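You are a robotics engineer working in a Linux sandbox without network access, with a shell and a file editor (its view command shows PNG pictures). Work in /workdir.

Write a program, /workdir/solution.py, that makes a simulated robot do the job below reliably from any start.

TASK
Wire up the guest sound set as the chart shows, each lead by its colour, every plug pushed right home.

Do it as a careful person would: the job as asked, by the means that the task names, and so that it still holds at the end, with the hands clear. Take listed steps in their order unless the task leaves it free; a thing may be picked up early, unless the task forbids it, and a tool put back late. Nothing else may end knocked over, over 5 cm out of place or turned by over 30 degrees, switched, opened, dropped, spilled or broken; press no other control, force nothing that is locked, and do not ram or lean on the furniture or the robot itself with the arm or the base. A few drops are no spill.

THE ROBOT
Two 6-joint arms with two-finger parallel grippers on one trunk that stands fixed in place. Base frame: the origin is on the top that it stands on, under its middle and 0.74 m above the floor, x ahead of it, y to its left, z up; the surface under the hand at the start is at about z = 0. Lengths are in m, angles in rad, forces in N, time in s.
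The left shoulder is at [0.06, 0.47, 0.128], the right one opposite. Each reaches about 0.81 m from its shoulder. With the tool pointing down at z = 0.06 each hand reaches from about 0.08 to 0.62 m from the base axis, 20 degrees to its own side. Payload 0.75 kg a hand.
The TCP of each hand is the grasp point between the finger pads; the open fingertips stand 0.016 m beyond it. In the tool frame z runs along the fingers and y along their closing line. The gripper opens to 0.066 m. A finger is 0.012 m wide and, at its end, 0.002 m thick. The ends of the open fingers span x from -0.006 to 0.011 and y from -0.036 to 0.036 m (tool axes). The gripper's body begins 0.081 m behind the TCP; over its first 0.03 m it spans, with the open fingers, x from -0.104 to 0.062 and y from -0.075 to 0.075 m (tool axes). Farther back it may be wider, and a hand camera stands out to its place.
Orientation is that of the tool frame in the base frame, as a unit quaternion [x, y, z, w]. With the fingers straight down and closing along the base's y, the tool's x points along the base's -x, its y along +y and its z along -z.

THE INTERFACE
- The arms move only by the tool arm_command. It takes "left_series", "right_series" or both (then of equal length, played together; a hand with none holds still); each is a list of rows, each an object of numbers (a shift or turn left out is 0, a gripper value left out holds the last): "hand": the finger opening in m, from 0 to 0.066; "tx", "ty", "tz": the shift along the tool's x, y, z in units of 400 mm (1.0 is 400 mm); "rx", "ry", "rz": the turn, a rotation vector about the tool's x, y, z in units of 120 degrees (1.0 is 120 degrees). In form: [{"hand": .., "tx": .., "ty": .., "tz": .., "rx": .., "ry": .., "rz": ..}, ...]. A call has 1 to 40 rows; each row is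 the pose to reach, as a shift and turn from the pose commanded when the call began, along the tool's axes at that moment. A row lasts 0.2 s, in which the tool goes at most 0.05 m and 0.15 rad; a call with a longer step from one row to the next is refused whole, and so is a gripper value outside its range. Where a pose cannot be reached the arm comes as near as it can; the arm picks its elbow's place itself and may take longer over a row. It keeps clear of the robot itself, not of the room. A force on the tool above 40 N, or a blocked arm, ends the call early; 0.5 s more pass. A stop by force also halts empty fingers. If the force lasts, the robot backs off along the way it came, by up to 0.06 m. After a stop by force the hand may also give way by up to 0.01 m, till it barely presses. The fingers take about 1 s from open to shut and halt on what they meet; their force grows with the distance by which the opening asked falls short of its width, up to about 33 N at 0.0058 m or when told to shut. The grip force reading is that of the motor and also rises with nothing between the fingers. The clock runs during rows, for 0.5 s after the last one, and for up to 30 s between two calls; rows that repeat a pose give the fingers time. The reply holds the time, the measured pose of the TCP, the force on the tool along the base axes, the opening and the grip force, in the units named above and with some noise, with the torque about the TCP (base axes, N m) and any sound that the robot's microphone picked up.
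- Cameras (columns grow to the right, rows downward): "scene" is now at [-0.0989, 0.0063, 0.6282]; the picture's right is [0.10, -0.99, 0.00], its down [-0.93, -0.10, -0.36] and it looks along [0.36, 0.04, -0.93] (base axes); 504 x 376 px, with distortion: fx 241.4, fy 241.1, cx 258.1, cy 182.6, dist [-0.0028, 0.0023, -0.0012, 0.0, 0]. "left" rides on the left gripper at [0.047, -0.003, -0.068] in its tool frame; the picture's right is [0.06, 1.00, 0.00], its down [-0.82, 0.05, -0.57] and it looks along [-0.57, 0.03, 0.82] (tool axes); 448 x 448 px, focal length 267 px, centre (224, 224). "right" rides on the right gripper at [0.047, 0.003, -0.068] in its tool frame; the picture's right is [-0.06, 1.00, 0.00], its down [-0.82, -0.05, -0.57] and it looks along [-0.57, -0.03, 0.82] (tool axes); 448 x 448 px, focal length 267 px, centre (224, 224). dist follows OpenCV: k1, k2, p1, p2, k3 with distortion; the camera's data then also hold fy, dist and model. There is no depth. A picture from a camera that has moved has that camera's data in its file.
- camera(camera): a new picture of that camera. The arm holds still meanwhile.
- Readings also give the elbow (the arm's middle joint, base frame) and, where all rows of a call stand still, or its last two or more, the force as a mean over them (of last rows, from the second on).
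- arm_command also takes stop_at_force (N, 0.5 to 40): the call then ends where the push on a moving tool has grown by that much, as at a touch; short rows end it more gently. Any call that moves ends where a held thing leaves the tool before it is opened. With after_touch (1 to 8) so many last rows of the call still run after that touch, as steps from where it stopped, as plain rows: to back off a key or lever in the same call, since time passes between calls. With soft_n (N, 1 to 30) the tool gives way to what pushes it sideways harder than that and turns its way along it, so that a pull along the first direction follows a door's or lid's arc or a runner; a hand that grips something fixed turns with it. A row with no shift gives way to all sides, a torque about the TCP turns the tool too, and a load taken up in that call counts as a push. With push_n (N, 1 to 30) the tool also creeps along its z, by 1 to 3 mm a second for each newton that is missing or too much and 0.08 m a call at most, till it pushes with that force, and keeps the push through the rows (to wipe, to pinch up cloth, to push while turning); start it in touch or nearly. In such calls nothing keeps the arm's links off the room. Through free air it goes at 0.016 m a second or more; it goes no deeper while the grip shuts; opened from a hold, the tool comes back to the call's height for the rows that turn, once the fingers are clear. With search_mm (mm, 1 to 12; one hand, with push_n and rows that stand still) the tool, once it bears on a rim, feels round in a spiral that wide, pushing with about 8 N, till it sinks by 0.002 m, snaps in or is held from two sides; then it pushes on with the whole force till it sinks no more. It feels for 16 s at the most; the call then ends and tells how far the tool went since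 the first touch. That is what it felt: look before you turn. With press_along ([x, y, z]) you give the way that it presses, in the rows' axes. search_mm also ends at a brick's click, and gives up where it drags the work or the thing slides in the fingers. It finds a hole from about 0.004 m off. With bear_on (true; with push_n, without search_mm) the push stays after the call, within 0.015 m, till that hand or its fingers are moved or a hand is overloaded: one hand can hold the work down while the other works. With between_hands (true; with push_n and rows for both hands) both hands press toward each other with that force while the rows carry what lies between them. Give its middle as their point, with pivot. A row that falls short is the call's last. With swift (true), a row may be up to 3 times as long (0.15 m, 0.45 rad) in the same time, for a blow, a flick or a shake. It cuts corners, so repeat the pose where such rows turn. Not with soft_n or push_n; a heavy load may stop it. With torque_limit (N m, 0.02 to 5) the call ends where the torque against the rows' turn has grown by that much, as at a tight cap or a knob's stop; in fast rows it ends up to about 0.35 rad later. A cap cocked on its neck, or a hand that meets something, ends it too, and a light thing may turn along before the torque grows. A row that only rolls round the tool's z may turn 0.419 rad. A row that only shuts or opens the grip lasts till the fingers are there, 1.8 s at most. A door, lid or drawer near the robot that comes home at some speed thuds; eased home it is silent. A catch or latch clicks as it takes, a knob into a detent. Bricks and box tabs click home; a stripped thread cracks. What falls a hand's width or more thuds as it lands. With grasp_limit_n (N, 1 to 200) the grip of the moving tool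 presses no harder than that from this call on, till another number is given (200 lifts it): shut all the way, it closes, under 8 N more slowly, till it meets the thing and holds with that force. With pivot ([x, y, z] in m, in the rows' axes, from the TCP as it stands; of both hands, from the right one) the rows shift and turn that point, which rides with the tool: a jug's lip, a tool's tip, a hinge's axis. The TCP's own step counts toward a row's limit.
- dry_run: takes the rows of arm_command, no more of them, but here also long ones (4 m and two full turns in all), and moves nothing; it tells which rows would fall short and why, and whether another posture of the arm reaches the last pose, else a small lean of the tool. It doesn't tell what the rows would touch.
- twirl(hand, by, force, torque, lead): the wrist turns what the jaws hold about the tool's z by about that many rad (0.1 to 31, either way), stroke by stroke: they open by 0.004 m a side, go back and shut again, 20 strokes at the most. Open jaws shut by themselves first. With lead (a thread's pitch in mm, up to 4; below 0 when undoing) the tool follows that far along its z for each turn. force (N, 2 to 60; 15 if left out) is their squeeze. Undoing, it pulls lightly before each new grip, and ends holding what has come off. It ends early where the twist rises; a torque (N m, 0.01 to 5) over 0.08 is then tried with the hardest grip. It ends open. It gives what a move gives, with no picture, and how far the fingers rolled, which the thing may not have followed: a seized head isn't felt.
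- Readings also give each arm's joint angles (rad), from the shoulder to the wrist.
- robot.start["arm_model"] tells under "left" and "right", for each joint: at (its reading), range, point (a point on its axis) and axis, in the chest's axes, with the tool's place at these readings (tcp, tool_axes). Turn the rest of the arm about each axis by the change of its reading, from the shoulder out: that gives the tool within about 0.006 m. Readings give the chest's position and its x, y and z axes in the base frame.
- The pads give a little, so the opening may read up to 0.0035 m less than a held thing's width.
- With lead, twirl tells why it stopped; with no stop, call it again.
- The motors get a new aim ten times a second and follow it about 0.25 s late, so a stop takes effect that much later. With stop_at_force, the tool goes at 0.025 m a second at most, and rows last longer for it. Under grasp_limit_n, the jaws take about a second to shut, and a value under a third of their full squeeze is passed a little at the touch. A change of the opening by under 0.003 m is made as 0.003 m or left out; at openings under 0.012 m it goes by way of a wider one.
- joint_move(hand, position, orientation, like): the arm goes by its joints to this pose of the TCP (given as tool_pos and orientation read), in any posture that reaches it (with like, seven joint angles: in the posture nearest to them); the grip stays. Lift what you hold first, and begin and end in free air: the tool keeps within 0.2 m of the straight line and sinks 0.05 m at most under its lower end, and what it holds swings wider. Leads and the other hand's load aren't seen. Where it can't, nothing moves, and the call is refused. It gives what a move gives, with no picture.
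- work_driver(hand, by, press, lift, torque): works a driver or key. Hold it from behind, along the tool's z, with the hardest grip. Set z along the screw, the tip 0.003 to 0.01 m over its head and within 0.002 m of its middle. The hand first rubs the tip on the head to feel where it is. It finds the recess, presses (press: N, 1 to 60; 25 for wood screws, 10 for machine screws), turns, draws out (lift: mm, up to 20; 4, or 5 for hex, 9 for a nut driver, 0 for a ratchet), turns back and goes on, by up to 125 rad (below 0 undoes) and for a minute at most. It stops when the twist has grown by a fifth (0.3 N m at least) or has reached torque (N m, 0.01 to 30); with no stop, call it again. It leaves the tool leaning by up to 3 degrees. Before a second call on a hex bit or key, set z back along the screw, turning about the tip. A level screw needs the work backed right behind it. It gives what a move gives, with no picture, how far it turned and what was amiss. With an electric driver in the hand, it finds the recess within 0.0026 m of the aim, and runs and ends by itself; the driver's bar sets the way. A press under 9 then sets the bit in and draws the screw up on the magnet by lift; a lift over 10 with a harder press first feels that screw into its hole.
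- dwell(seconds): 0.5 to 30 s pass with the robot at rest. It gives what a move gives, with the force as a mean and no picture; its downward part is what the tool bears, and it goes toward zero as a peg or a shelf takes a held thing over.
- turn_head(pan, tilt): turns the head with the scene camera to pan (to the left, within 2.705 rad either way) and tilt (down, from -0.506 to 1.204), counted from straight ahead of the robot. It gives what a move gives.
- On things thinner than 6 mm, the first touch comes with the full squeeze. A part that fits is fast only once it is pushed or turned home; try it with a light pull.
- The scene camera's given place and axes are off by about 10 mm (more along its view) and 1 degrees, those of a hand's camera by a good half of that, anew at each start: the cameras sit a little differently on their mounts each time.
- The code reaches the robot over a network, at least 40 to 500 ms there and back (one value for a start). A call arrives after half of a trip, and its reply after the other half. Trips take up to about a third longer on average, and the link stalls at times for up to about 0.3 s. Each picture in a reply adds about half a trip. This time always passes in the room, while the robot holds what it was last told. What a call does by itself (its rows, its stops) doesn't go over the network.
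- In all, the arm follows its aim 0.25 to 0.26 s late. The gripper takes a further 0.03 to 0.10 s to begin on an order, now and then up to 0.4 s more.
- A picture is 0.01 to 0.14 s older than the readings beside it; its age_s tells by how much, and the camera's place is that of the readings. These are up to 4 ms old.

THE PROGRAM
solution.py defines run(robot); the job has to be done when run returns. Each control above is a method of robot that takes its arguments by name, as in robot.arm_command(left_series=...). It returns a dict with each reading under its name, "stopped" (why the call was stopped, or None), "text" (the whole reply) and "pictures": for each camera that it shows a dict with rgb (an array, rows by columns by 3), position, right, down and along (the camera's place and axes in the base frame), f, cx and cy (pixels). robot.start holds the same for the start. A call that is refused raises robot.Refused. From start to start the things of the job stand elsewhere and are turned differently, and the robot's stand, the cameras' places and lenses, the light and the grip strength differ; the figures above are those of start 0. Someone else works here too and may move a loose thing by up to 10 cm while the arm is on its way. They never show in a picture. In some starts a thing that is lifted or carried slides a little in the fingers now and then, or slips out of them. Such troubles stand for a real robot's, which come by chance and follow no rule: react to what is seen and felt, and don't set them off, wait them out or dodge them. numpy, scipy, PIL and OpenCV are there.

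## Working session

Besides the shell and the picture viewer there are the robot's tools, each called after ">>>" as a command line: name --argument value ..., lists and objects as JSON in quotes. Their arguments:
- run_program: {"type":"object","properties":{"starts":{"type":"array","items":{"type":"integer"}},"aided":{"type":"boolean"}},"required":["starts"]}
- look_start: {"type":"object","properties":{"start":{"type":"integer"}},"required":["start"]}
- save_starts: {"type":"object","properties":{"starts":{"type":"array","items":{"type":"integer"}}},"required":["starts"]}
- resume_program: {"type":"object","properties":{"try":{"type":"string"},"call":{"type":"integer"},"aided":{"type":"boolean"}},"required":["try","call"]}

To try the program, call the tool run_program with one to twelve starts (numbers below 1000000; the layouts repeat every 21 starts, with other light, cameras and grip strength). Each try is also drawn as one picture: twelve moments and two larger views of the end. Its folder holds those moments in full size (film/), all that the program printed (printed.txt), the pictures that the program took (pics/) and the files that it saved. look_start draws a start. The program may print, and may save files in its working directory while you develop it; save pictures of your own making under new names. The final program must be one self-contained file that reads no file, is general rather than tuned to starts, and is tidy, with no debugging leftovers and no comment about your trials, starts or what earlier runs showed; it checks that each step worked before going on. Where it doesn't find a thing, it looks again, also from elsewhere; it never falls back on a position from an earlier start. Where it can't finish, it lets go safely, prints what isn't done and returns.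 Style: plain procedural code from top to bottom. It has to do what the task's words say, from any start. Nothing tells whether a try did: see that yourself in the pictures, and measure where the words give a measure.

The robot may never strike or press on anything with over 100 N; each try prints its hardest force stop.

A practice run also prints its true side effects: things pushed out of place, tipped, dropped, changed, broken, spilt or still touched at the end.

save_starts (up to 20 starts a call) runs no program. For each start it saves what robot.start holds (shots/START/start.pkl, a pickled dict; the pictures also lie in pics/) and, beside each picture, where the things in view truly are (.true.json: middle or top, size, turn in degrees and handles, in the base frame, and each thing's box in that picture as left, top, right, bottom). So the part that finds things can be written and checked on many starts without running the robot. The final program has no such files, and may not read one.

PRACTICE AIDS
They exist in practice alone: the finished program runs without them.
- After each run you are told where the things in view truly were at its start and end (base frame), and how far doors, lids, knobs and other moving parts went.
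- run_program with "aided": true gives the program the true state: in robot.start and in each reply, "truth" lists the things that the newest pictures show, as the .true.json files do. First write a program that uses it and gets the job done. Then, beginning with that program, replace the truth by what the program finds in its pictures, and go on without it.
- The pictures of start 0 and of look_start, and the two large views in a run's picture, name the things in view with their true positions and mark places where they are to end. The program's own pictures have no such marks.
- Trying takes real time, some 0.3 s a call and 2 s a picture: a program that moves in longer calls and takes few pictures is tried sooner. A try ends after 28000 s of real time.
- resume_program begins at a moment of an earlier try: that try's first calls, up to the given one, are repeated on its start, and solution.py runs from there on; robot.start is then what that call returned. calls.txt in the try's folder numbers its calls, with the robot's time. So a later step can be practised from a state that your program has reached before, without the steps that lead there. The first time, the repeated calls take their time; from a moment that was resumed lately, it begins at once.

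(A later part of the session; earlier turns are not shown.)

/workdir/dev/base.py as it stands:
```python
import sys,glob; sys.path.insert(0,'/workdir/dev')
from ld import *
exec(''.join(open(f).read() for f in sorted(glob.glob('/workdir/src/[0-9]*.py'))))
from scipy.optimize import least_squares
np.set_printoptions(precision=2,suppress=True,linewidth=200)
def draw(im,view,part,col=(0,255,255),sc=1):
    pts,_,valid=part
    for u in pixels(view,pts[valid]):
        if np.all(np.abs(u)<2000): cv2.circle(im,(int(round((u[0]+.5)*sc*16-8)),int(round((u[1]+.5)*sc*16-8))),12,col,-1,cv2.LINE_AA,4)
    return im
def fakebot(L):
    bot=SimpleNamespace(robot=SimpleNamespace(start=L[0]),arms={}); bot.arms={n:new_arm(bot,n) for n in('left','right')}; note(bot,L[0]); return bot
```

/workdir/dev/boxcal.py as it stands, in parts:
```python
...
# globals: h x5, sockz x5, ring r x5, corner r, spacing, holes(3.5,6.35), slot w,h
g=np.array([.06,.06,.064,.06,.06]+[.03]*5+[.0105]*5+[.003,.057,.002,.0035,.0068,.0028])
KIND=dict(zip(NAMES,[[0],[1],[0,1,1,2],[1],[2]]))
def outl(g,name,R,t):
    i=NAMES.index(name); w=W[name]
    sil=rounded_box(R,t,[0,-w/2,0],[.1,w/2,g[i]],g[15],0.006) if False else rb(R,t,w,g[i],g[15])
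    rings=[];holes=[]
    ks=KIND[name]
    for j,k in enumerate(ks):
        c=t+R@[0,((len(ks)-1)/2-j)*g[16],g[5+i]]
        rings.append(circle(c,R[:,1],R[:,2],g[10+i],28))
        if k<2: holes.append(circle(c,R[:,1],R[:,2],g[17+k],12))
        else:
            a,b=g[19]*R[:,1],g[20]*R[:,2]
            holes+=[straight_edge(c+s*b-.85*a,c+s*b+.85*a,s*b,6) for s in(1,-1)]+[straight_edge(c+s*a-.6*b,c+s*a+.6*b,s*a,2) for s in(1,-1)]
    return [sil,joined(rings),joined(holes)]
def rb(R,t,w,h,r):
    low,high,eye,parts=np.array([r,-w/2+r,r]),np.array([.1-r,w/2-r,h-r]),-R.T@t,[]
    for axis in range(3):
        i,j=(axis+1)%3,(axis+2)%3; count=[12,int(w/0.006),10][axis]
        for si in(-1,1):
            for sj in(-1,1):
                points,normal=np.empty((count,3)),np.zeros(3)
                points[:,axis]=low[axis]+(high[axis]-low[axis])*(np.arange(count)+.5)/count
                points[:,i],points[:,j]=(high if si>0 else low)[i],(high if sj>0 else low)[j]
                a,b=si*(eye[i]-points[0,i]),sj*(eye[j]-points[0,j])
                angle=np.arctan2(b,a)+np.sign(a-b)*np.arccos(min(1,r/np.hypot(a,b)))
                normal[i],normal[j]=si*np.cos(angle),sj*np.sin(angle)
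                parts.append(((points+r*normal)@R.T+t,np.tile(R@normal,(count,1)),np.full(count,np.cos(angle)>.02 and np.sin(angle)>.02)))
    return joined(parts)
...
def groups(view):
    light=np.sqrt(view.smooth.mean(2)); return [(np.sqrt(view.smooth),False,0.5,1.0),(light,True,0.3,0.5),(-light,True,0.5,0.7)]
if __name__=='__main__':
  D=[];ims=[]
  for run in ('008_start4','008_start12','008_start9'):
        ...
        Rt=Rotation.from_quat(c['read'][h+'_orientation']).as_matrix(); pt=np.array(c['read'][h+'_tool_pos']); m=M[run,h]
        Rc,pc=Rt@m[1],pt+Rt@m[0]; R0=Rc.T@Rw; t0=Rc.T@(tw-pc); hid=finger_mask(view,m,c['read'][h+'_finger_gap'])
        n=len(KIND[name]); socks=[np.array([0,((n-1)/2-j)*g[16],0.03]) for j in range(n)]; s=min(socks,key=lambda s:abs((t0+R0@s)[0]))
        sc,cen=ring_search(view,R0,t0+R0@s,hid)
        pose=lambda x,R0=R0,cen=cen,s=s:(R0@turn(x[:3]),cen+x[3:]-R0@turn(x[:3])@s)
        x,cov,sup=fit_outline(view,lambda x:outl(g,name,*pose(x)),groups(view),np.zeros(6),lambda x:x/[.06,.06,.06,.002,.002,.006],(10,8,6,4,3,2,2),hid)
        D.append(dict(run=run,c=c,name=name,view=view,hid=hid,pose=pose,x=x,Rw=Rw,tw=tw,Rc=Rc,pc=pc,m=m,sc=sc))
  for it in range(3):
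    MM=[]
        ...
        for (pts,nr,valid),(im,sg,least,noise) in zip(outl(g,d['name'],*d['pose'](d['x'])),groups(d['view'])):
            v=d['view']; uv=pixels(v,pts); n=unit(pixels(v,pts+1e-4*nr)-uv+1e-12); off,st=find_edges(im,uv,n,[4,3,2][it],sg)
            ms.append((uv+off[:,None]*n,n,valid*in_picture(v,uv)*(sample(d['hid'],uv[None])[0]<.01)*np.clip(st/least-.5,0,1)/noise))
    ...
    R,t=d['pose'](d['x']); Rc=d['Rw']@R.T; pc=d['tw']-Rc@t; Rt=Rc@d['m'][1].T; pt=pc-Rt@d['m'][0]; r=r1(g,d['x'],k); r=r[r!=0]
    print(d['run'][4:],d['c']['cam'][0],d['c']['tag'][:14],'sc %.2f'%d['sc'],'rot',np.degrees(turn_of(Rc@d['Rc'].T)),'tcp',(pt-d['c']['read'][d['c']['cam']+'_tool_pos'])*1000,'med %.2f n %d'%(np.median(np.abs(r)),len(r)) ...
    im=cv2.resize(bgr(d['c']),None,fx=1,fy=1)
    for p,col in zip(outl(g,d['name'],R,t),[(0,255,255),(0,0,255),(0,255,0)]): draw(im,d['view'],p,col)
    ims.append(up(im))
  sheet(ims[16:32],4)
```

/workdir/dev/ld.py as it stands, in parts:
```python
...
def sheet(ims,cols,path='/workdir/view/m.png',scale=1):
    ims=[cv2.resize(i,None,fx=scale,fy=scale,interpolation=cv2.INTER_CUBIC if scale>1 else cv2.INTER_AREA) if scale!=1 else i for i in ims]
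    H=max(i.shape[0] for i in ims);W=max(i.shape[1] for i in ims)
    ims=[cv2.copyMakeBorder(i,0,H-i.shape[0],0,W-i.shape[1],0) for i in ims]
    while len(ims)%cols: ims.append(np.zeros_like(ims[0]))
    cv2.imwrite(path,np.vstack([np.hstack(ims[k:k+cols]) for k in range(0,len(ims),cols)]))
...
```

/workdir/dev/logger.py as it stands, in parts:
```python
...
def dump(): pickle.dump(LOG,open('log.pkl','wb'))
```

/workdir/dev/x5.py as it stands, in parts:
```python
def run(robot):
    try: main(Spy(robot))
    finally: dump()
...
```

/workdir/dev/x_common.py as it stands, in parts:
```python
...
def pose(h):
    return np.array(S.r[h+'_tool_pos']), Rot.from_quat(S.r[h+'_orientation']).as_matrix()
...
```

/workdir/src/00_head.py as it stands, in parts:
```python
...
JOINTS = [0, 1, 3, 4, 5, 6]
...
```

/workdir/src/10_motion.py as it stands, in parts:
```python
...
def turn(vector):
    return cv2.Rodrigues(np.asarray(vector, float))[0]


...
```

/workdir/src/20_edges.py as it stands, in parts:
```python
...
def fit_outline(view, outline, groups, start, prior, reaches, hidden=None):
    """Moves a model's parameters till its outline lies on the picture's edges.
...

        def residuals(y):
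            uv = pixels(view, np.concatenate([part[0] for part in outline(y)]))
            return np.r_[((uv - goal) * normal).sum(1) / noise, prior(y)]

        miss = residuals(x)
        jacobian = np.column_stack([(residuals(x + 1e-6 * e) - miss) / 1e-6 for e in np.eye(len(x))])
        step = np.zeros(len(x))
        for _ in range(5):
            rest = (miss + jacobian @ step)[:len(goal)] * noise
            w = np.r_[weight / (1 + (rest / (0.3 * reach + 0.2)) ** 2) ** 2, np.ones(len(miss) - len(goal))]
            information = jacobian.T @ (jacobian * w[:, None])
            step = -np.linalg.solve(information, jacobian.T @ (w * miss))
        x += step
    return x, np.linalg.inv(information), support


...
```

View /workdir/view/m.png

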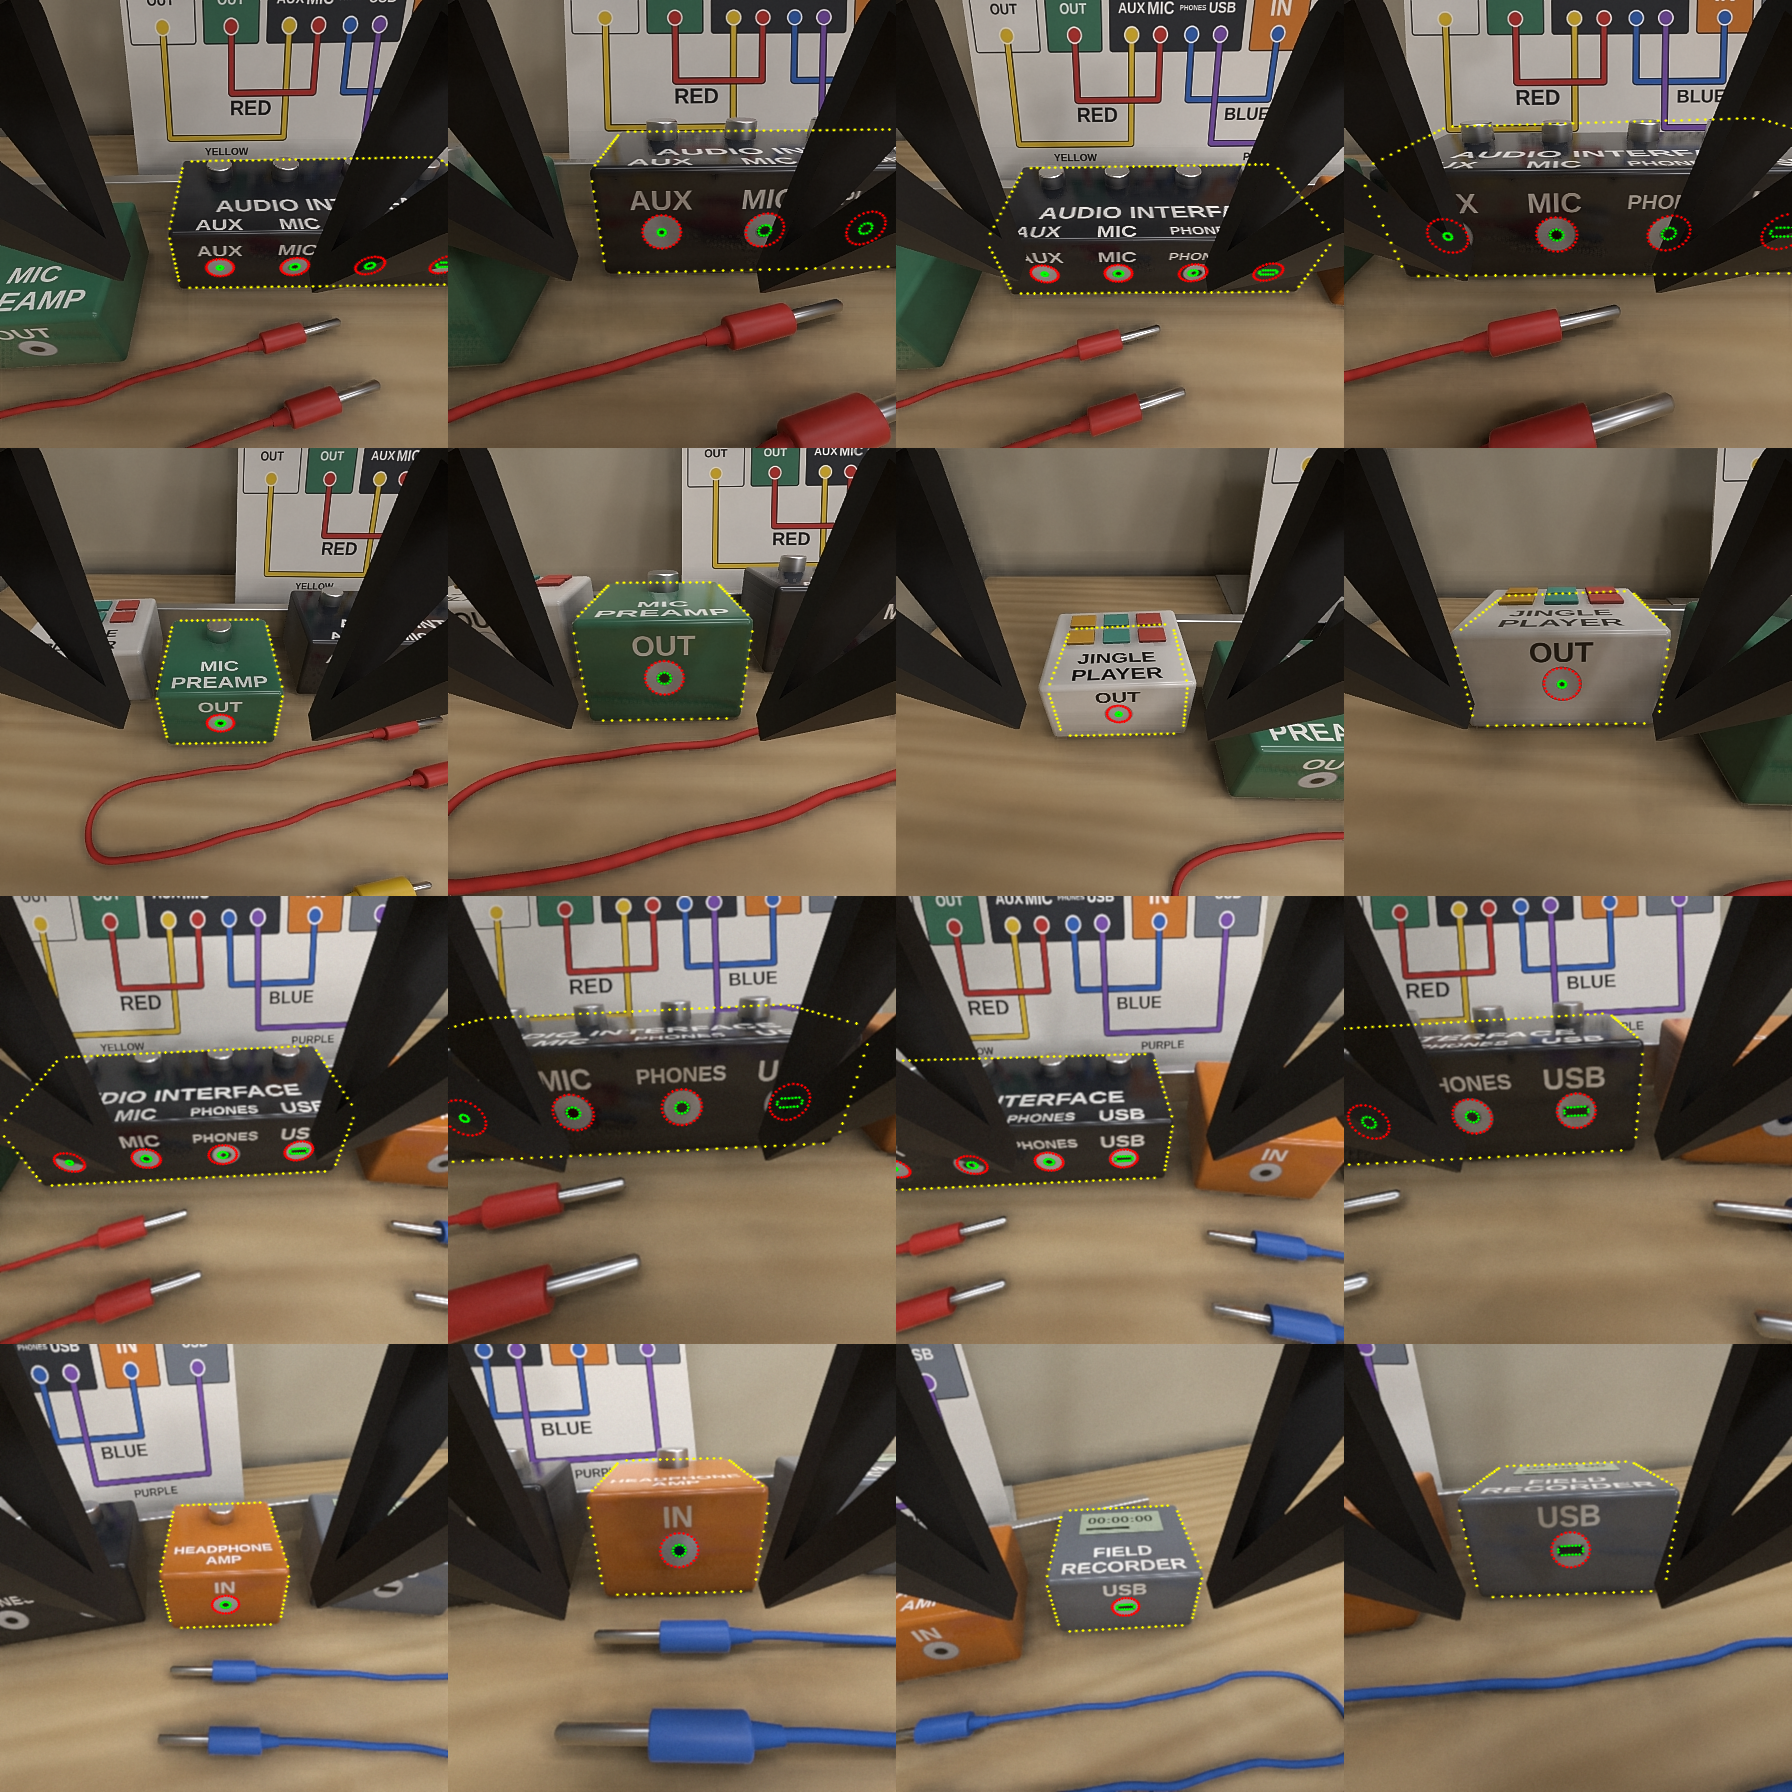

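```bash
cd /workdir; python3 - <<'EOF'
s=open('dev/boxcal.py').read()
s=s.replace("g=np.array([.06,.06,.064,.06,.06]+[.03]*5+[.0105]*5+[.003,.057,.002,.0035,.0068,.0028])","g=np.array([.06,.062,.066,.062,.06]+[.03]*5+[.0098,.0102,.0104,.0101,.0101]+[.004,.055,.002,.0034,.0065,.0026])\nE0={('4','l'):(-3,1.5,1.2),('4','r'):(.5,3,-2),('12','l'):(1.9,-.9,-4.3),('12','r'):(.3,-1.8,1.6),('9','l'):(4.6,-3.3,-4.3),('9','r'):(1.8,.9,-1.4)}")
s=s.replace("Rc,pc=Rt@m[1],pt+Rt@m[0]; R0=Rc.T@Rw; t0=Rc.T@(tw-pc);","Rc,pc=Rt@m[1],pt+Rt@m[0]; E=turn(np.radians(E0[run[9:],h[0]])); R0=(E@Rc).T@Rw; t0=(E@Rc).T@(tw-pt-E@Rt@m[0]);")
s=s.replace("""        x,cov,sup=fit_outline(view,lambda x:outl(g,name,*pose(x)),groups(view),np.zeros(6),lambda x:x/[.06,.06,.06,.002,.002,.006],(10,8,6,4,3,2,2),hid)
""","""        G=groups(view); best=None
        for dp in(-.02,0,.02):
          for dz in(-.04,0,.04):
            x,cov,sup=fit_outline(view,lambda x:outl(g,name,*pose(x)),G,np.r_[0,dp,0,cen*dz],lambda x:x/[.02,.02,.02,.003,.003,.01],(7,5,3,2,2),hid)
            if best is None or sum(s[0] for s in sup)>best[0]: best=(sum(s[0] for s in sup),x)
        x=best[1]
""")
s=s.replace("[4,3,2][it]","[3,2,2][it]")
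s=s.replace("    print(d['run'][4:]","    OUT.append(dict(run=d['run'],h=d['c']['cam'],tag=d['c']['tag'],q=np.array(d['c']['read'][d['c']['cam']+'_joint angles'])[JOINTS],Rt=Rt,pt=pt,n=len(r),med=np.median(np.abs(r)),tw=d['tw'],name=d['name']))\n    print(d['run'][4:]")
s=s.replace("D=[];ims=[]","D=[];ims=[];OUT=[]")
s+="  pickle.dump(OUT,open('dev/poses.pkl','wb'))\n"
open('dev/boxcal.py','w').write(s)
EOF
time python3 dev/boxcal.py
```

```text
[60.6  63.2  67.57 63.21 60.91 30.15 30.42 30.33 30.45 30.43  9.56 10.22 10.49  9.99 10.09  5.75 55.45  2.05  3.46  6.47  2.62]
[60.68 63.24 68.38 63.34 61.01 30.31 30.49 30.64 30.49 30.37  9.54 10.2  10.57  9.97 10.06  6.05 55.91  2.05  3.47  6.47  2.63]
[60.55 63.16 68.32 63.13 60.93 30.23 30.41 30.8  30.37 30.29  9.56 10.23 10.66  9.99 10.08  5.78 56.26  2.07  3.49  6.52  2.65]
start4 l boxhigh audio  sc 0.94 rot [-0.95  2.24  2.51] tcp [ -7.92 -10.42   3.21] med 0.39 n 195
start4 l boxlow audio i sc 0.94 rot [-2.19  2.14  1.31] tcp [-8.27 -1.8  -1.17] med 0.21 n 123
start4 l boxhigh audio  sc 0.94 rot [-1.88  2.23  1.47] tcp [-6.69 -7.83  0.64] med 0.37 n 163
start4 l boxlow audio i sc 0.94 rot [-2.31  2.27  1.02] tcp [-7.92 -2.87 -1.5 ] med 0.15 n 129
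start4 l boxhigh mic pr sc 0.91 rot [-3.23  1.58  1.18] tcp [-5.59 -3.87 -1.3 ] med 0.24 n 114
start4 l boxlow mic pre sc 0.91 rot [-2.96  1.6   1.43] tcp [-5.71 -0.73 -2.71] med 0.15 n 112
start4 l boxhigh jingle sc 0.30 rot [-3.93 -2.78  0.79] tcp [-25.    -7.36   6.29] med 0.17 n 76
start4 l boxlow jingle  sc 0.60 rot [-2.96  1.08  1.95] tcp [-3.37 -3.19 -0.76] med 0.25 n 110
start4 r boxhigh audio  sc 0.93 rot [ 0.37  4.21 -2.33] tcp [-1.15 -2.35  1.91] med 0.26 n 161
start4 r boxlow audio i sc 0.94 rot [ 0.26  3.44 -3.13] tcp [ 0.98 -7.96 -2.47] med 0.25 n 142
start4 r boxhigh audio  sc 0.93 rot [ 0.79  4.28 -2.33] tcp [-2.03 -3.72  2.43] med 0.25 n 140
start4 r boxlow audio i sc 0.94 rot [ 1.11  3.17 -2.04] tcp [  1.53 -10.97  -2.4 ] med 0.31 n 86
start4 r boxhigh headph sc 0.85 rot [ 1.49  4.08 -2.23] tcp [-1.07 -6.87 -1.76] med 0.21 n 113
start4 r boxlow headpho sc 0.86 rot [ 0.01  2.94 -3.67] tcp [  1.61 -10.69  -3.2 ] med 0.24 n 102
start4 r boxhigh field  sc 0.88 rot [ 1.99  3.23 -2.67] tcp [-3.05  0.08 -1.71] med 0.16 n 122
start4 r boxlow field r sc 0.89 rot [ 0.68  2.04 -4.25] tcp [ 0.07 -7.55 -3.08] med 0.26 n 109
start12 l boxhigh audio  sc 0.95 rot [ 1.91 -0.41 -3.77] tcp [ 2.57 -2.34  5.36] med 0.20 n 148
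start12 l boxlow audio i sc 0.95 rot [ 1.72 -0.55 -5.08] tcp [ 2.38 -1.37  4.5 ] med 0.25 n 112
start12 l boxhigh audio  sc 0.95 rot [ 2.02 -0.6  -3.59] tcp [ 3.1  -4.05  4.7 ] med 0.24 n 172
start12 l boxlow audio i sc 0.94 rot [ 2.02  1.65 -3.91] tcp [ 7.38 -3.55  4.32] med 0.44 n 92
start12 l boxhigh mic pr sc 0.92 rot [ 1.84 -0.82 -4.44] tcp [6.71 0.58 0.68] med 0.14 n 114
start12 l boxlow mic pre sc 0.93 rot [ 1.77 -1.33 -4.47] tcp [ 6.43 -0.56  2.06] med 0.25 n 111
start12 l boxhigh jingle sc 0.63 rot [ 1.98 -0.14 -4.31] tcp [ 5.22  1.83 -0.47] med 0.13 n 120
start12 l boxlow jingle  sc 0.68 rot [ 2.65 -0.28 -4.2 ] tcp [ 6.13 -0.31  1.09] med 0.23 n 104
start12 r boxhigh audio  sc 0.94 rot [-0.67 -2.13  0.09] tcp [-1.56  9.2   2.13] med 0.44 n 188
start12 r boxlow audio i sc 0.94 rot [ 0.59 -1.68  1.44] tcp [-3.56  7.67  3.2 ] med 0.23 n 111
start12 r boxhigh audio  sc 0.94 rot [-1.46 -1.67 -0.26] tcp [-2.46 11.19  4.88] med 0.51 n 189
start12 r boxlow audio i sc 0.94 rot [ 0.76 -1.6   2.56] tcp [-4.09  6.13  3.34] med 0.27 n 144
start12 r boxhigh headph sc 0.86 rot [ 0.33 -2.25  1.69] tcp [ 0.3   3.37 -0.4 ] med 0.33 n 112
start12 r boxlow headpho sc 0.87 rot [ 0.67 -1.56  2.48] tcp [-0.48  4.87  1.12] med 0.30 n 112
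start12 r boxhigh field  sc 0.88 rot [-0.19 -1.97  1.15] tcp [1.92 3.93 0.35] med 0.15 n 124
start12 r boxlow field r sc 0.89 rot [ 0.27 -1.55  2.42] tcp [0.85 5.33 1.19] med 0.22 n 110
start9 l boxhigh audio  sc 0.94 rot [ 2.89 -2.17 -4.84] tcp [20.81  2.4  -0.86] med 0.43 n 137
start9 l boxlow audio i sc 0.95 rot [ 3.66 -4.49 -5.28] tcp [ 7.44 -8.61  8.31] med 0.19 n 135
start9 l boxhigh audio  sc 0.94 rot [ 6.08 -4.41 -1.9 ] tcp [10.9  -7.3   3.69] med 0.40 n 219
start9 l boxlow audio i sc 0.95 rot [ 3.23 -4.86 -5.08] tcp [ 6.54 -8.83  7.99] med 0.24 n 112
start9 l boxhigh mic pr sc 0.92 rot [ 4.78 -3.4  -3.73] tcp [14.75  2.27  2.  ] med 0.19 n 111
start9 l boxlow mic pre sc 0.91 rot [ 4.03 -3.9  -5.88] tcp [11.81 -6.41  4.62] med 0.23 n 107
start9 l boxhigh jingle sc 0.63 rot [ 5.94 -2.67 -3.39] tcp [13.62  5.05  3.33] med 0.18 n 111
start9 l boxlow jingle  sc 0.66 rot [ 4.78 -2.74 -5.2 ] tcp [15.08 -3.6   7.05] med 0.29 n 108
start9 r boxhigh audio  sc 0.93 rot [3.13 2.98 0.34] tcp [ 4.26 -3.45 -1.58] med 0.39 n 188
start9 r boxlow audio i sc 0.94 rot [ 1.43  1.5  -1.34] tcp [-3.47  1.73  0.12] med 0.26 n 127
start9 r boxhigh audio  sc 0.93 rot [ 0.06  1.46 -2.69] tcp [-4.09  7.69  3.62] med 0.39 n 187
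start9 r boxlow audio i sc 0.94 rot [ 1.84  1.3  -0.81] tcp [-4.25 -0.74  0.15] med 0.22 n 115
start9 r boxhigh headph sc 0.86 rot [ 1.84  0.66 -0.43] tcp [-2.33  0.1  -1.24] med 0.27 n 112
start9 r boxlow headpho sc 0.88 rot [ 1.6   1.1  -0.65] tcp [-0.77 -2.44 -1.08] med 0.27 n 111
start9 r boxhigh field  sc 0.88 rot [ 1.87  0.51 -1.98] tcp [-1.37  3.74 -1.27] med 0.13 n 123
start9 r boxlow field r sc 0.89 rot [ 1.77  0.4  -2.62] tcp [-0.68  0.51 -1.85] med 0.24 n 109
real	0m23.245s
user	0m23.108s
sys	0m0.304s
```

```bash
cd /workdir; python3 - <<'EOF'
s=open('dev/boxcal.py').read()
s=s.replace("[.06,.062,.066,.062,.06]+[.03]*5+[.0098,.0102,.0104,.0101,.0101]+[.004,.055,.002,.0034,.0065,.0026]","[.0606,.063,.068,.063,.061]+[.0304]*5+[.0096,.0102,.0106,.0100,.0101]+[.0058,.057,.002,.0035,.0065,.0026]")
s=s.replace("for it in range(3):","for it in range(7):").replace("[3,2,2][it]","[3,3,3,2,2,2,2][it]")
s=s.replace("im=cv2.resize(bgr(d['c']),None,fx=1,fy=1)","im=cv2.resize(np.clip(255*(bgr(d['c'])/255)**.7,0,255).astype('u1'),None,fx=2.1,fy=2.1,interpolation=cv2.INTER_CUBIC)").replace("draw(im,d['view'],p,col)","draw(im,d['view'],p,col,2.1)").replace("ims.append(up(im))","ims.append(up(im)[220:680])")
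s=s.replace("sheet(ims[16:32],4)","sheet([ims[i] for i in (18,19,24,27,32,34)],2)")
open('dev/boxcal.py','w').write(s)
EOF
time python3 dev/boxcal.py | grep -E "^\[|audio"
```

```text
[60.92 63.49 68.22 63.45 61.3  30.46 30.67 31.16 30.63 30.58  9.52 10.17 10.65  9.94 10.03  6.51 56.37  2.06  3.47  6.5   2.65]
[60.98 63.54 68.3  63.57 61.33 30.52 30.75 31.33 30.68 30.63  9.5  10.15 10.66  9.92 10.02  6.71 56.25  2.06  3.47  6.5   2.65]
[61.05 63.64 68.41 63.64 61.36 30.57 30.81 31.42 30.72 30.66  9.5  10.15 10.67  9.92 10.    6.83 56.24  2.06  3.47  6.5   2.65]
[61.05 63.56 68.32 63.51 61.25 30.55 30.75 31.36 30.62 30.59  9.51 10.15 10.67  9.92 10.01  6.75 56.24  2.07  3.47  6.5   2.65]
[61.04 63.58 68.34 63.51 61.26 30.56 30.75 31.35 30.61 30.59  9.51 10.15 10.67  9.92 10.01  6.74 56.24  2.06  3.47  6.5   2.65]
[61.05 63.55 68.32 63.48 61.24 30.55 30.74 31.35 30.61 30.57  9.51 10.15 10.67  9.92 10.01  6.71 56.24  2.07  3.47  6.5   2.65]
[61.02 63.54 68.28 63.46 61.22 30.53 30.72 31.31 30.59 30.55  9.51 10.16 10.68  9.93 10.02  6.64 56.23  2.07  3.47  6.51  2.65]
start4 l boxhigh audio  sc 0.94 rot [-1.09  2.57  2.39] tcp [ -6.92 -10.02   3.71] med 0.39 n 194
start4 l boxlow audio i sc 0.94 rot [-2.36  2.55  0.98] tcp [-7.73 -1.4  -0.41] med 0.21 n 125
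start4 l boxhigh audio  sc 0.94 rot [-1.95  2.4   1.39] tcp [-5.26 -7.2   0.07] med 0.46 n 181
start4 l boxlow audio i sc 0.94 rot [-2.37  2.69  0.93] tcp [-7.65 -2.74 -0.56] med 0.17 n 127
start4 r boxhigh audio  sc 0.93 rot [ 0.33  4.59 -2.37] tcp [ 0.03 -2.3   2.26] med 0.30 n 162
start4 r boxlow audio i sc 0.94 rot [ 0.34  3.87 -3.  ] tcp [ 1.22 -8.13 -1.57] med 0.26 n 142
start4 r boxhigh audio  sc 0.93 rot [ 0.57  4.7  -2.52] tcp [-1.   -3.03  3.15] med 0.33 n 139
start4 r boxlow audio i sc 0.94 rot [ 0.5   3.5  -3.51] tcp [ 1.37 -9.28 -1.42] med 0.12 n 93
start12 l boxhigh audio  sc 0.95 rot [ 2.02 -0.01 -3.67] tcp [ 3.7  -2.76  5.82] med 0.27 n 148
start12 l boxlow audio i sc 0.95 rot [ 2.19 -0.52 -4.36] tcp [ 2.16 -2.4   5.17] med 0.16 n 119
start12 l boxhigh audio  sc 0.95 rot [ 2.17 -0.27 -3.46] tcp [ 4.35 -4.4   4.71] med 0.30 n 177
start12 l boxlow audio i sc 0.95 rot [ 2.24 -0.58 -3.61] tcp [ 2.79 -4.03  4.96] med 0.22 n 90
start12 r boxhigh audio  sc 0.94 rot [ 0.56 -2.31  1.11] tcp [0.14 4.   0.15] med 0.73 n 207
start12 r boxlow audio i sc 0.94 rot [-1.12  2.88 -0.98] tcp [6.49 9.84 4.22] med 0.77 n 108
start12 r boxhigh audio  sc 0.94 rot [-1.45 -1.33 -0.26] tcp [-1.74 11.19  5.76] med 0.48 n 187
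start12 r boxlow audio i sc 0.94 rot [ 0.54 -1.24  2.15] tcp [-4.    6.77  4.28] med 0.22 n 149
start9 l boxhigh audio  sc 0.94 rot [ 6.93 -4.17 -2.1 ] tcp [11.3  -7.47  4.76] med 0.43 n 164
start9 l boxlow audio i sc 0.95 rot [ 3.62 -4.2  -5.32] tcp [ 7.94 -8.62  8.88] med 0.19 n 133
start9 l boxhigh audio  sc 0.94 rot [ 5.78 -4.27 -2.11] tcp [11.42 -6.42  4.08] med 0.40 n 226
start9 l boxlow audio i sc 0.95 rot [ 3.29 -4.44 -4.93] tcp [ 6.81 -9.01  8.84] med 0.27 n 114
start9 r boxhigh audio  sc 0.93 rot [ 0.31  1.74 -1.95] tcp [-0.64  6.88  0.83] med 0.45 n 207
start9 r boxlow audio i sc 0.94 rot [ 1.53  1.93 -1.17] tcp [-3.25  1.51  1.06] med 0.22 n 127
start9 r boxhigh audio  sc 0.93 rot [ 0.05  1.75 -2.72] tcp [-3.52  7.72  4.43] med 0.42 n 188
start9 r boxlow audio i sc 0.94 rot [ 1.77  1.71 -0.97] tcp [-3.9  -0.49  1.02] med 0.20 n 121
real	0m32.567s
user	0m32.280s
sys	0m0.526s
```

View /workdir/view/m.png

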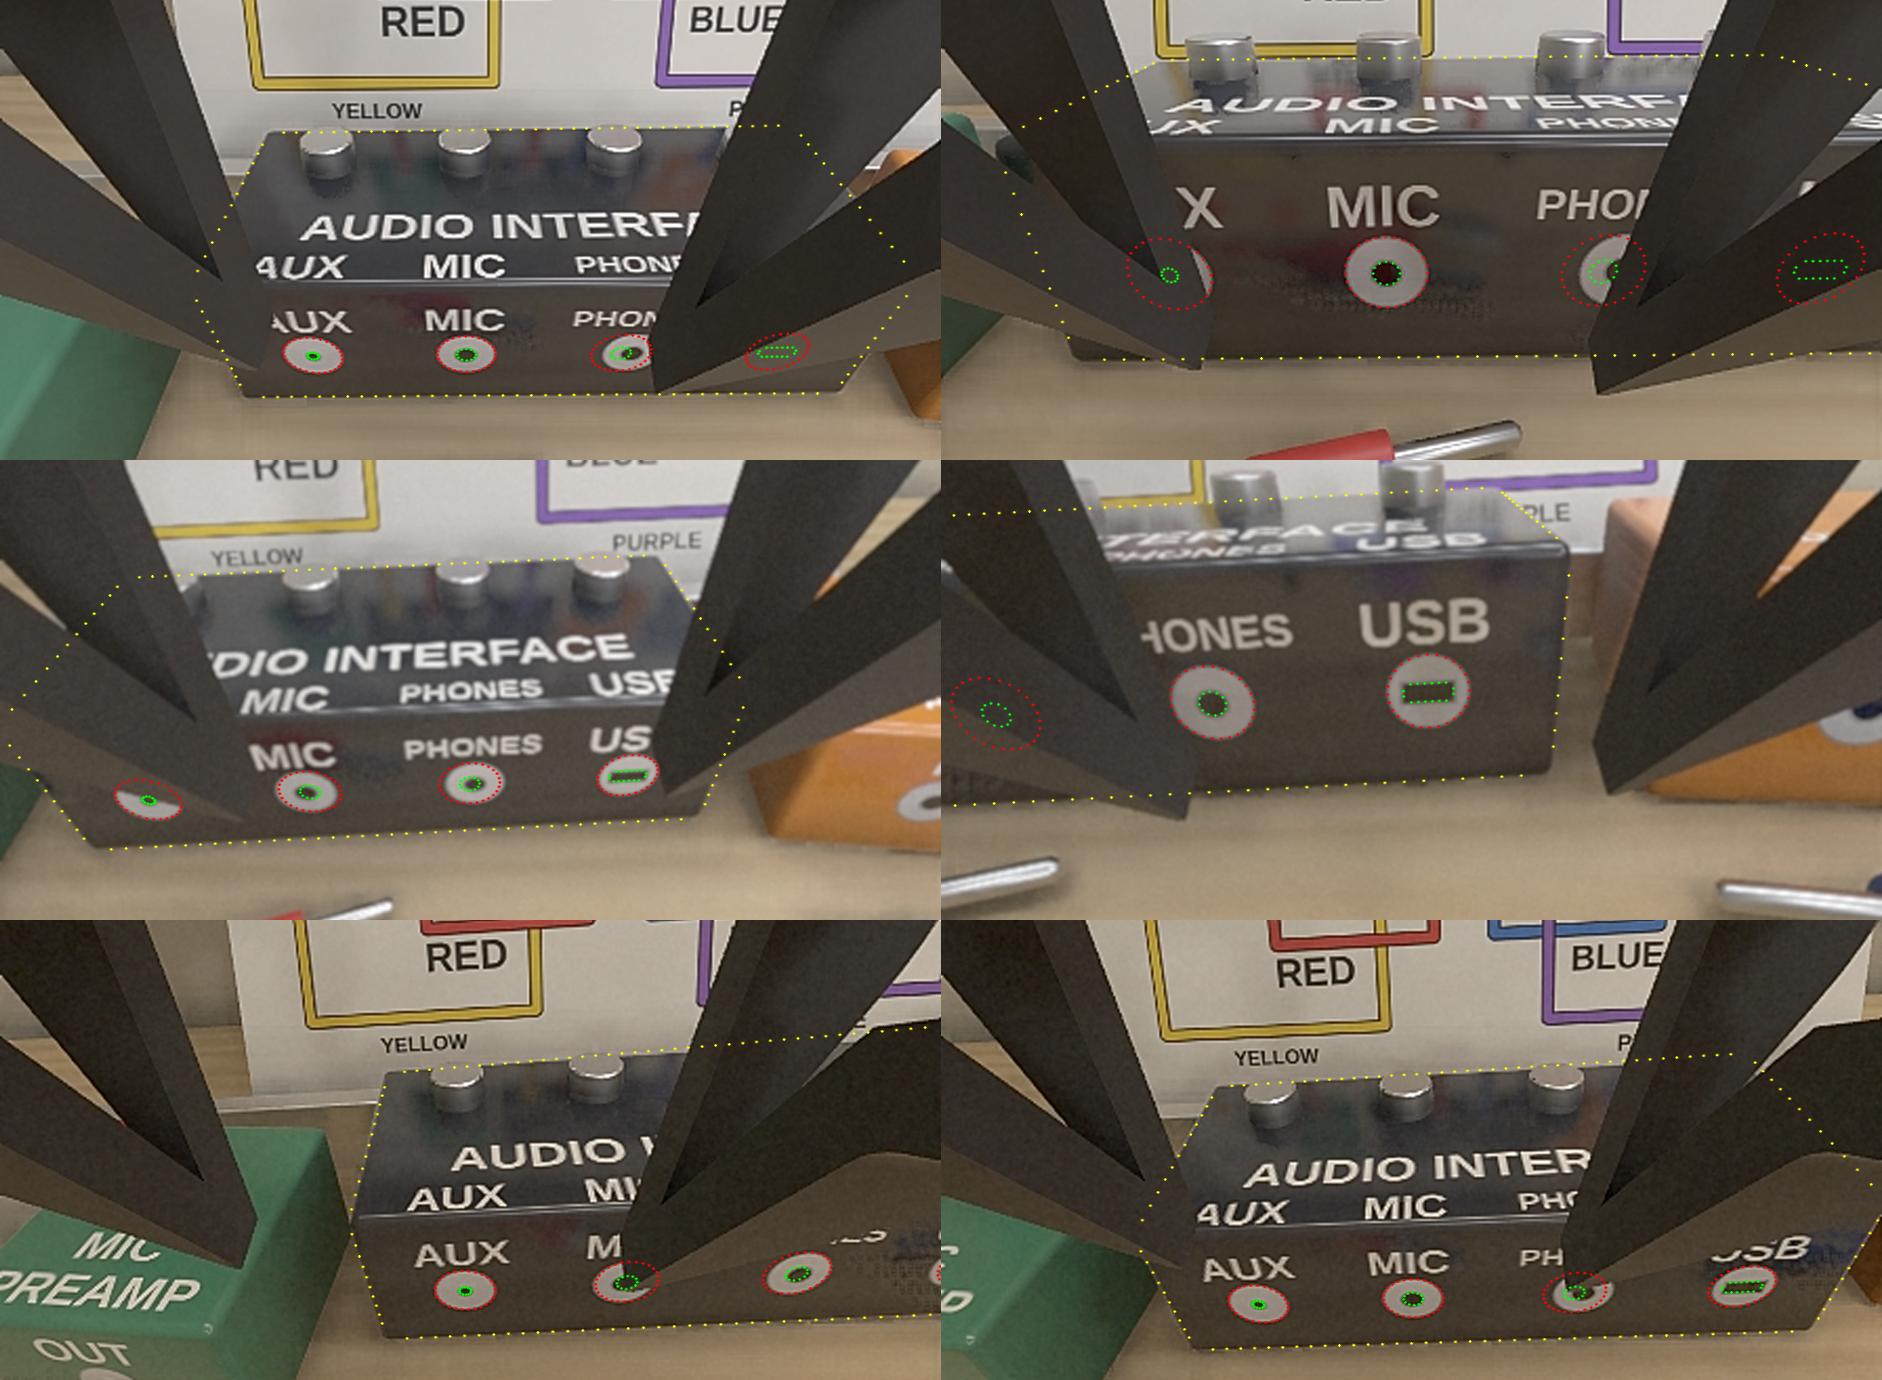

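```bash
cd /workdir; python3 - <<'EOF'
s=open('dev/boxcal.py').read()
s=s.replace("[.0606,.063,.068,.063,.061]+[.0304]*5+[.0096,.0102,.0106,.0100,.0101]+[.0058,.057,.002,.0035,.0065,.0026]","[.060,.062,.066,.062,.060]+[.030]*5+[.0096,.0102,.0104,.0100,.0101]+[.004,.030,.002,.0035,.0065,.0026,.085,.1]")
s=s.replace("((len(ks)-1)/2-j)*g[16]","([g[21],g[16],-g[16],-g[21]][j] if len(ks)>1 else 0)").replace("((n-1)/2-j)*g[16]","([g[21],g[16],-g[16],-g[21]][j] if n>1 else 0)")
s=s.replace("rb(R,t,w,g[i],g[15])","rb(R,t,w,g[i],g[15],g[22])").replace("def rb(R,t,w,h,r):","def rb(R,t,w,h,r,dp):").replace("[.1-r,w/2-r,h-r]","[dp-r,w/2-r,h-r]")
s=s.replace("light=np.sqrt(view.smooth.mean(2)); return [(np.sqrt(view.smooth),False,0.5,1.0),(light,True,0.3,0.5),(-light,True,0.5,0.7)]","light=view.smooth.mean(2); return [(view.smooth,False,9,1.0),(light,True,5,0.5),(-light,True,8,0.7)]")
s=s.replace("range(7)","range(5)")
open('dev/boxcal.py','w').write(s)
EOF
time python3 dev/boxcal.py
```

```text
[60.18 63.02 66.73 63.36 60.77 29.89 30.38 30.36 30.7  30.38  9.57 10.18 10.37  9.99 10.08  5.11 30.    2.19  3.64  6.63  2.82 85.2  99.73]
[60.21 63.06 66.87 63.64 60.9  29.93 30.49 30.46 30.95 30.46  9.54 10.16 10.36  9.98 10.05  5.43 29.98  2.19  3.64  6.63  2.81 85.15 99.85]
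[60.21 63.12 66.93 63.68 61.   29.95 30.49 30.5  30.98 30.45  9.53 10.15 10.35  9.97 10.03  5.56 29.97  2.19  3.63  6.63  2.81 85.13 99.92]
[60.35 63.09 66.95 63.59 60.92 30.11 30.47 30.51 30.88 30.41  9.54 10.14 10.35  9.96 10.02  5.66 29.96  2.19  3.63  6.63  2.81 85.11 99.98]
[ 60.42  63.12  66.94  63.49  60.93  30.16  30.47  30.52  30.84  30.4    9.55  10.14  10.35   9.95  10.02   5.69  29.96   2.19   3.63   6.63   2.81  85.1  100.04]
start4 l boxhigh audio  sc 0.94 rot [-2.76  2.12  0.89] tcp [-5.52 -3.88 -0.48] med 0.18 n 196
start4 l boxlow audio i sc 0.94 rot [-2.28  2.29  1.23] tcp [-5.31 -0.92 -2.67] med 0.16 n 123
start4 l boxhigh audio  sc 0.94 rot [-2.72  2.37  0.61] tcp [-5.18 -3.44 -1.04] med 0.16 n 188
start4 l boxlow audio i sc 0.94 rot [-2.36  2.38  0.85] tcp [-5.1  -0.79 -3.  ] med 0.14 n 138
start4 l boxhigh mic pr sc 0.91 rot [-3.24  1.6   1.13] tcp [-5.58 -3.8  -1.22] med 0.18 n 114
start4 l boxlow mic pre sc 0.91 rot [-2.94  1.68  1.4 ] tcp [-5.72 -0.71 -2.54] med 0.13 n 112
start4 l boxhigh jingle sc 0.30 rot [-3.99 -2.72  0.7 ] tcp [-25.24  -7.13   6.61] med 0.19 n 78
start4 l boxlow jingle  sc 0.60 rot [-2.85  1.16  1.83] tcp [-3.52 -3.09 -0.69] med 0.20 n 109
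start4 r boxhigh audio  sc 0.93 rot [ 0.75  4.09 -1.94] tcp [ 0.66 -5.33 -1.21] med 0.16 n 175
start4 r boxlow audio i sc 0.94 rot [ 0.37  3.57 -2.93] tcp [  3.15 -10.03  -3.85] med 0.19 n 144
start4 r boxhigh audio  sc 0.93 rot [ 0.92  4.13 -2.16] tcp [-0.07 -4.95 -0.97] med 0.18 n 141
start4 r boxlow audio i sc 0.94 rot [ 0.39  3.21 -3.35] tcp [  3.02 -10.11  -3.5 ] med 0.16 n 91
start4 r boxhigh headph sc 0.85 rot [ 0.98  4.27 -2.35] tcp [-0.92 -5.79 -0.8 ] med 0.24 n 112
start4 r boxlow headpho sc 0.86 rot [-0.28  2.96 -3.55] tcp [  1.6  -10.69  -2.67] med 0.23 n 103
start4 r boxhigh field  sc 0.88 rot [ 2.1   3.33 -2.6 ] tcp [-2.94 -0.2  -1.39] med 0.15 n 121
start4 r boxlow field r sc 0.89 rot [ 0.65  2.1  -4.16] tcp [ 0.08 -7.63 -2.92] med 0.22 n 110
start12 l boxhigh audio  sc 0.95 rot [ 1.7  -0.62 -4.  ] tcp [ 4.58 -0.82  1.85] med 0.21 n 151
start12 l boxlow audio i sc 0.95 rot [ 2.22 -0.62 -4.16] tcp [ 4.39 -1.75  2.9 ] med 0.19 n 120
start12 l boxhigh audio  sc 0.95 rot [ 1.52 -0.72 -4.05] tcp [ 4.72 -0.79  1.85] med 0.16 n 187
start12 l boxlow audio i sc 0.95 rot [ 2.21 -0.83 -3.91] tcp [ 4.38 -1.79  2.87] med 0.14 n 103
start12 l boxhigh mic pr sc 0.92 rot [ 1.82 -0.78 -4.48] tcp [6.77 0.66 0.82] med 0.11 n 114
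start12 l boxlow mic pre sc 0.93 rot [ 1.73 -1.25 -4.52] tcp [ 6.51 -0.51  2.18] med 0.27 n 113
start12 l boxhigh jingle sc 0.63 rot [ 1.86 -0.13 -4.32] tcp [ 4.96  2.03 -0.19] med 0.17 n 120
start12 l boxlow jingle  sc 0.68 rot [ 2.67 -0.29 -4.22] tcp [ 6.08 -0.3   1.04] med 0.27 n 104
start12 r boxhigh audio  sc 0.94 rot [ 0.41 -1.87  0.93] tcp [-0.15  4.53  1.16] med 0.19 n 211
start12 r boxlow audio i sc 0.94 rot [ 0.66 -1.49  1.77] tcp [-1.52  5.41  2.15] med 0.23 n 134
start12 r boxhigh audio  sc 0.94 rot [ 0.4  -1.58  1.18] tcp [0.03 4.8  1.93] med 0.19 n 192
start12 r boxlow audio i sc 0.94 rot [ 0.65 -1.54  2.34] tcp [-1.7   5.63  1.93] med 0.20 n 148
start12 r boxhigh headph sc 0.86 rot [ 0.33 -2.    1.63] tcp [0.6  3.51 0.58] med 0.27 n 113
start12 r boxlow headpho sc 0.87 rot [ 0.71 -1.54  2.41] tcp [-0.38  4.91  1.6 ] med 0.26 n 112
start12 r boxhigh field  sc 0.88 rot [-0.15 -1.89  1.2 ] tcp [2.02 3.82 0.58] med 0.18 n 124
start12 r boxlow field r sc 0.89 rot [ 0.16 -1.41  2.28] tcp [0.84 5.53 1.44] med 0.22 n 112
start9 l boxhigh audio  sc 0.94 rot [ 4.74 -4.41 -3.6 ] tcp [11.69 -1.22  3.11] med 0.22 n 172
start9 l boxlow audio i sc 0.95 rot [ 3.67 -4.46 -5.18] tcp [10.01 -7.69  6.55] med 0.16 n 130
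start9 l boxhigh audio  sc 0.94 rot [ 4.46 -4.74 -3.08] tcp [10.68 -1.52  2.8 ] med 0.22 n 232
start9 l boxlow audio i sc 0.95 rot [ 3.33 -1.7  -4.38] tcp [12.86 -7.32  7.66] med 0.47 n 113
start9 l boxhigh mic pr sc 0.92 rot [ 4.6  -3.31 -3.83] tcp [14.97  2.66  2.1 ] med 0.20 n 111
start9 l boxlow mic pre sc 0.91 rot [ 4.01 -3.86 -5.9 ] tcp [11.86 -6.39  4.7 ] med 0.24 n 107
start9 l boxhigh jingle sc 0.63 rot [ 5.96 -2.62 -3.34] tcp [13.53  4.84  3.53] med 0.22 n 111
start9 l boxlow jingle  sc 0.66 rot [ 4.76 -2.78 -5.19] tcp [15.05 -3.6   6.98] med 0.33 n 106
start9 r boxhigh audio  sc 0.93 rot [ 1.71  1.49 -0.78] tcp [-0.99  1.35 -0.48] med 0.20 n 222
start9 r boxlow audio i sc 0.94 rot [ 1.58  1.65 -0.95] tcp [-1.16 -0.62 -1.16] med 0.15 n 132
start9 r boxhigh audio  sc 0.93 rot [ 1.81  1.42 -1.24] tcp [-1.84  1.57  0.33] med 0.17 n 196
start9 r boxlow audio i sc 0.94 rot [ 1.67  1.44 -1.07] tcp [-1.8  -1.17 -1.16] med 0.11 n 120
start9 r boxhigh headph sc 0.86 rot [ 1.93  1.06 -0.4 ] tcp [-1.67 -0.07 -0.19] med 0.22 n 113
start9 r boxlow headpho sc 0.88 rot [ 1.41  1.18 -0.66] tcp [-0.63 -2.36 -0.59] med 0.19 n 113
start9 r boxhigh field  sc 0.88 rot [ 1.88  0.59 -1.95] tcp [-1.25  3.7  -1.02] med 0.15 n 123
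start9 r boxlow field r sc 0.89 rot [ 1.82  0.4  -2.72] tcp [-0.53  0.58 -1.79] med 0.27 n 110
real	0m29.379s
user	0m29.192s
sys	0m0.412s
```

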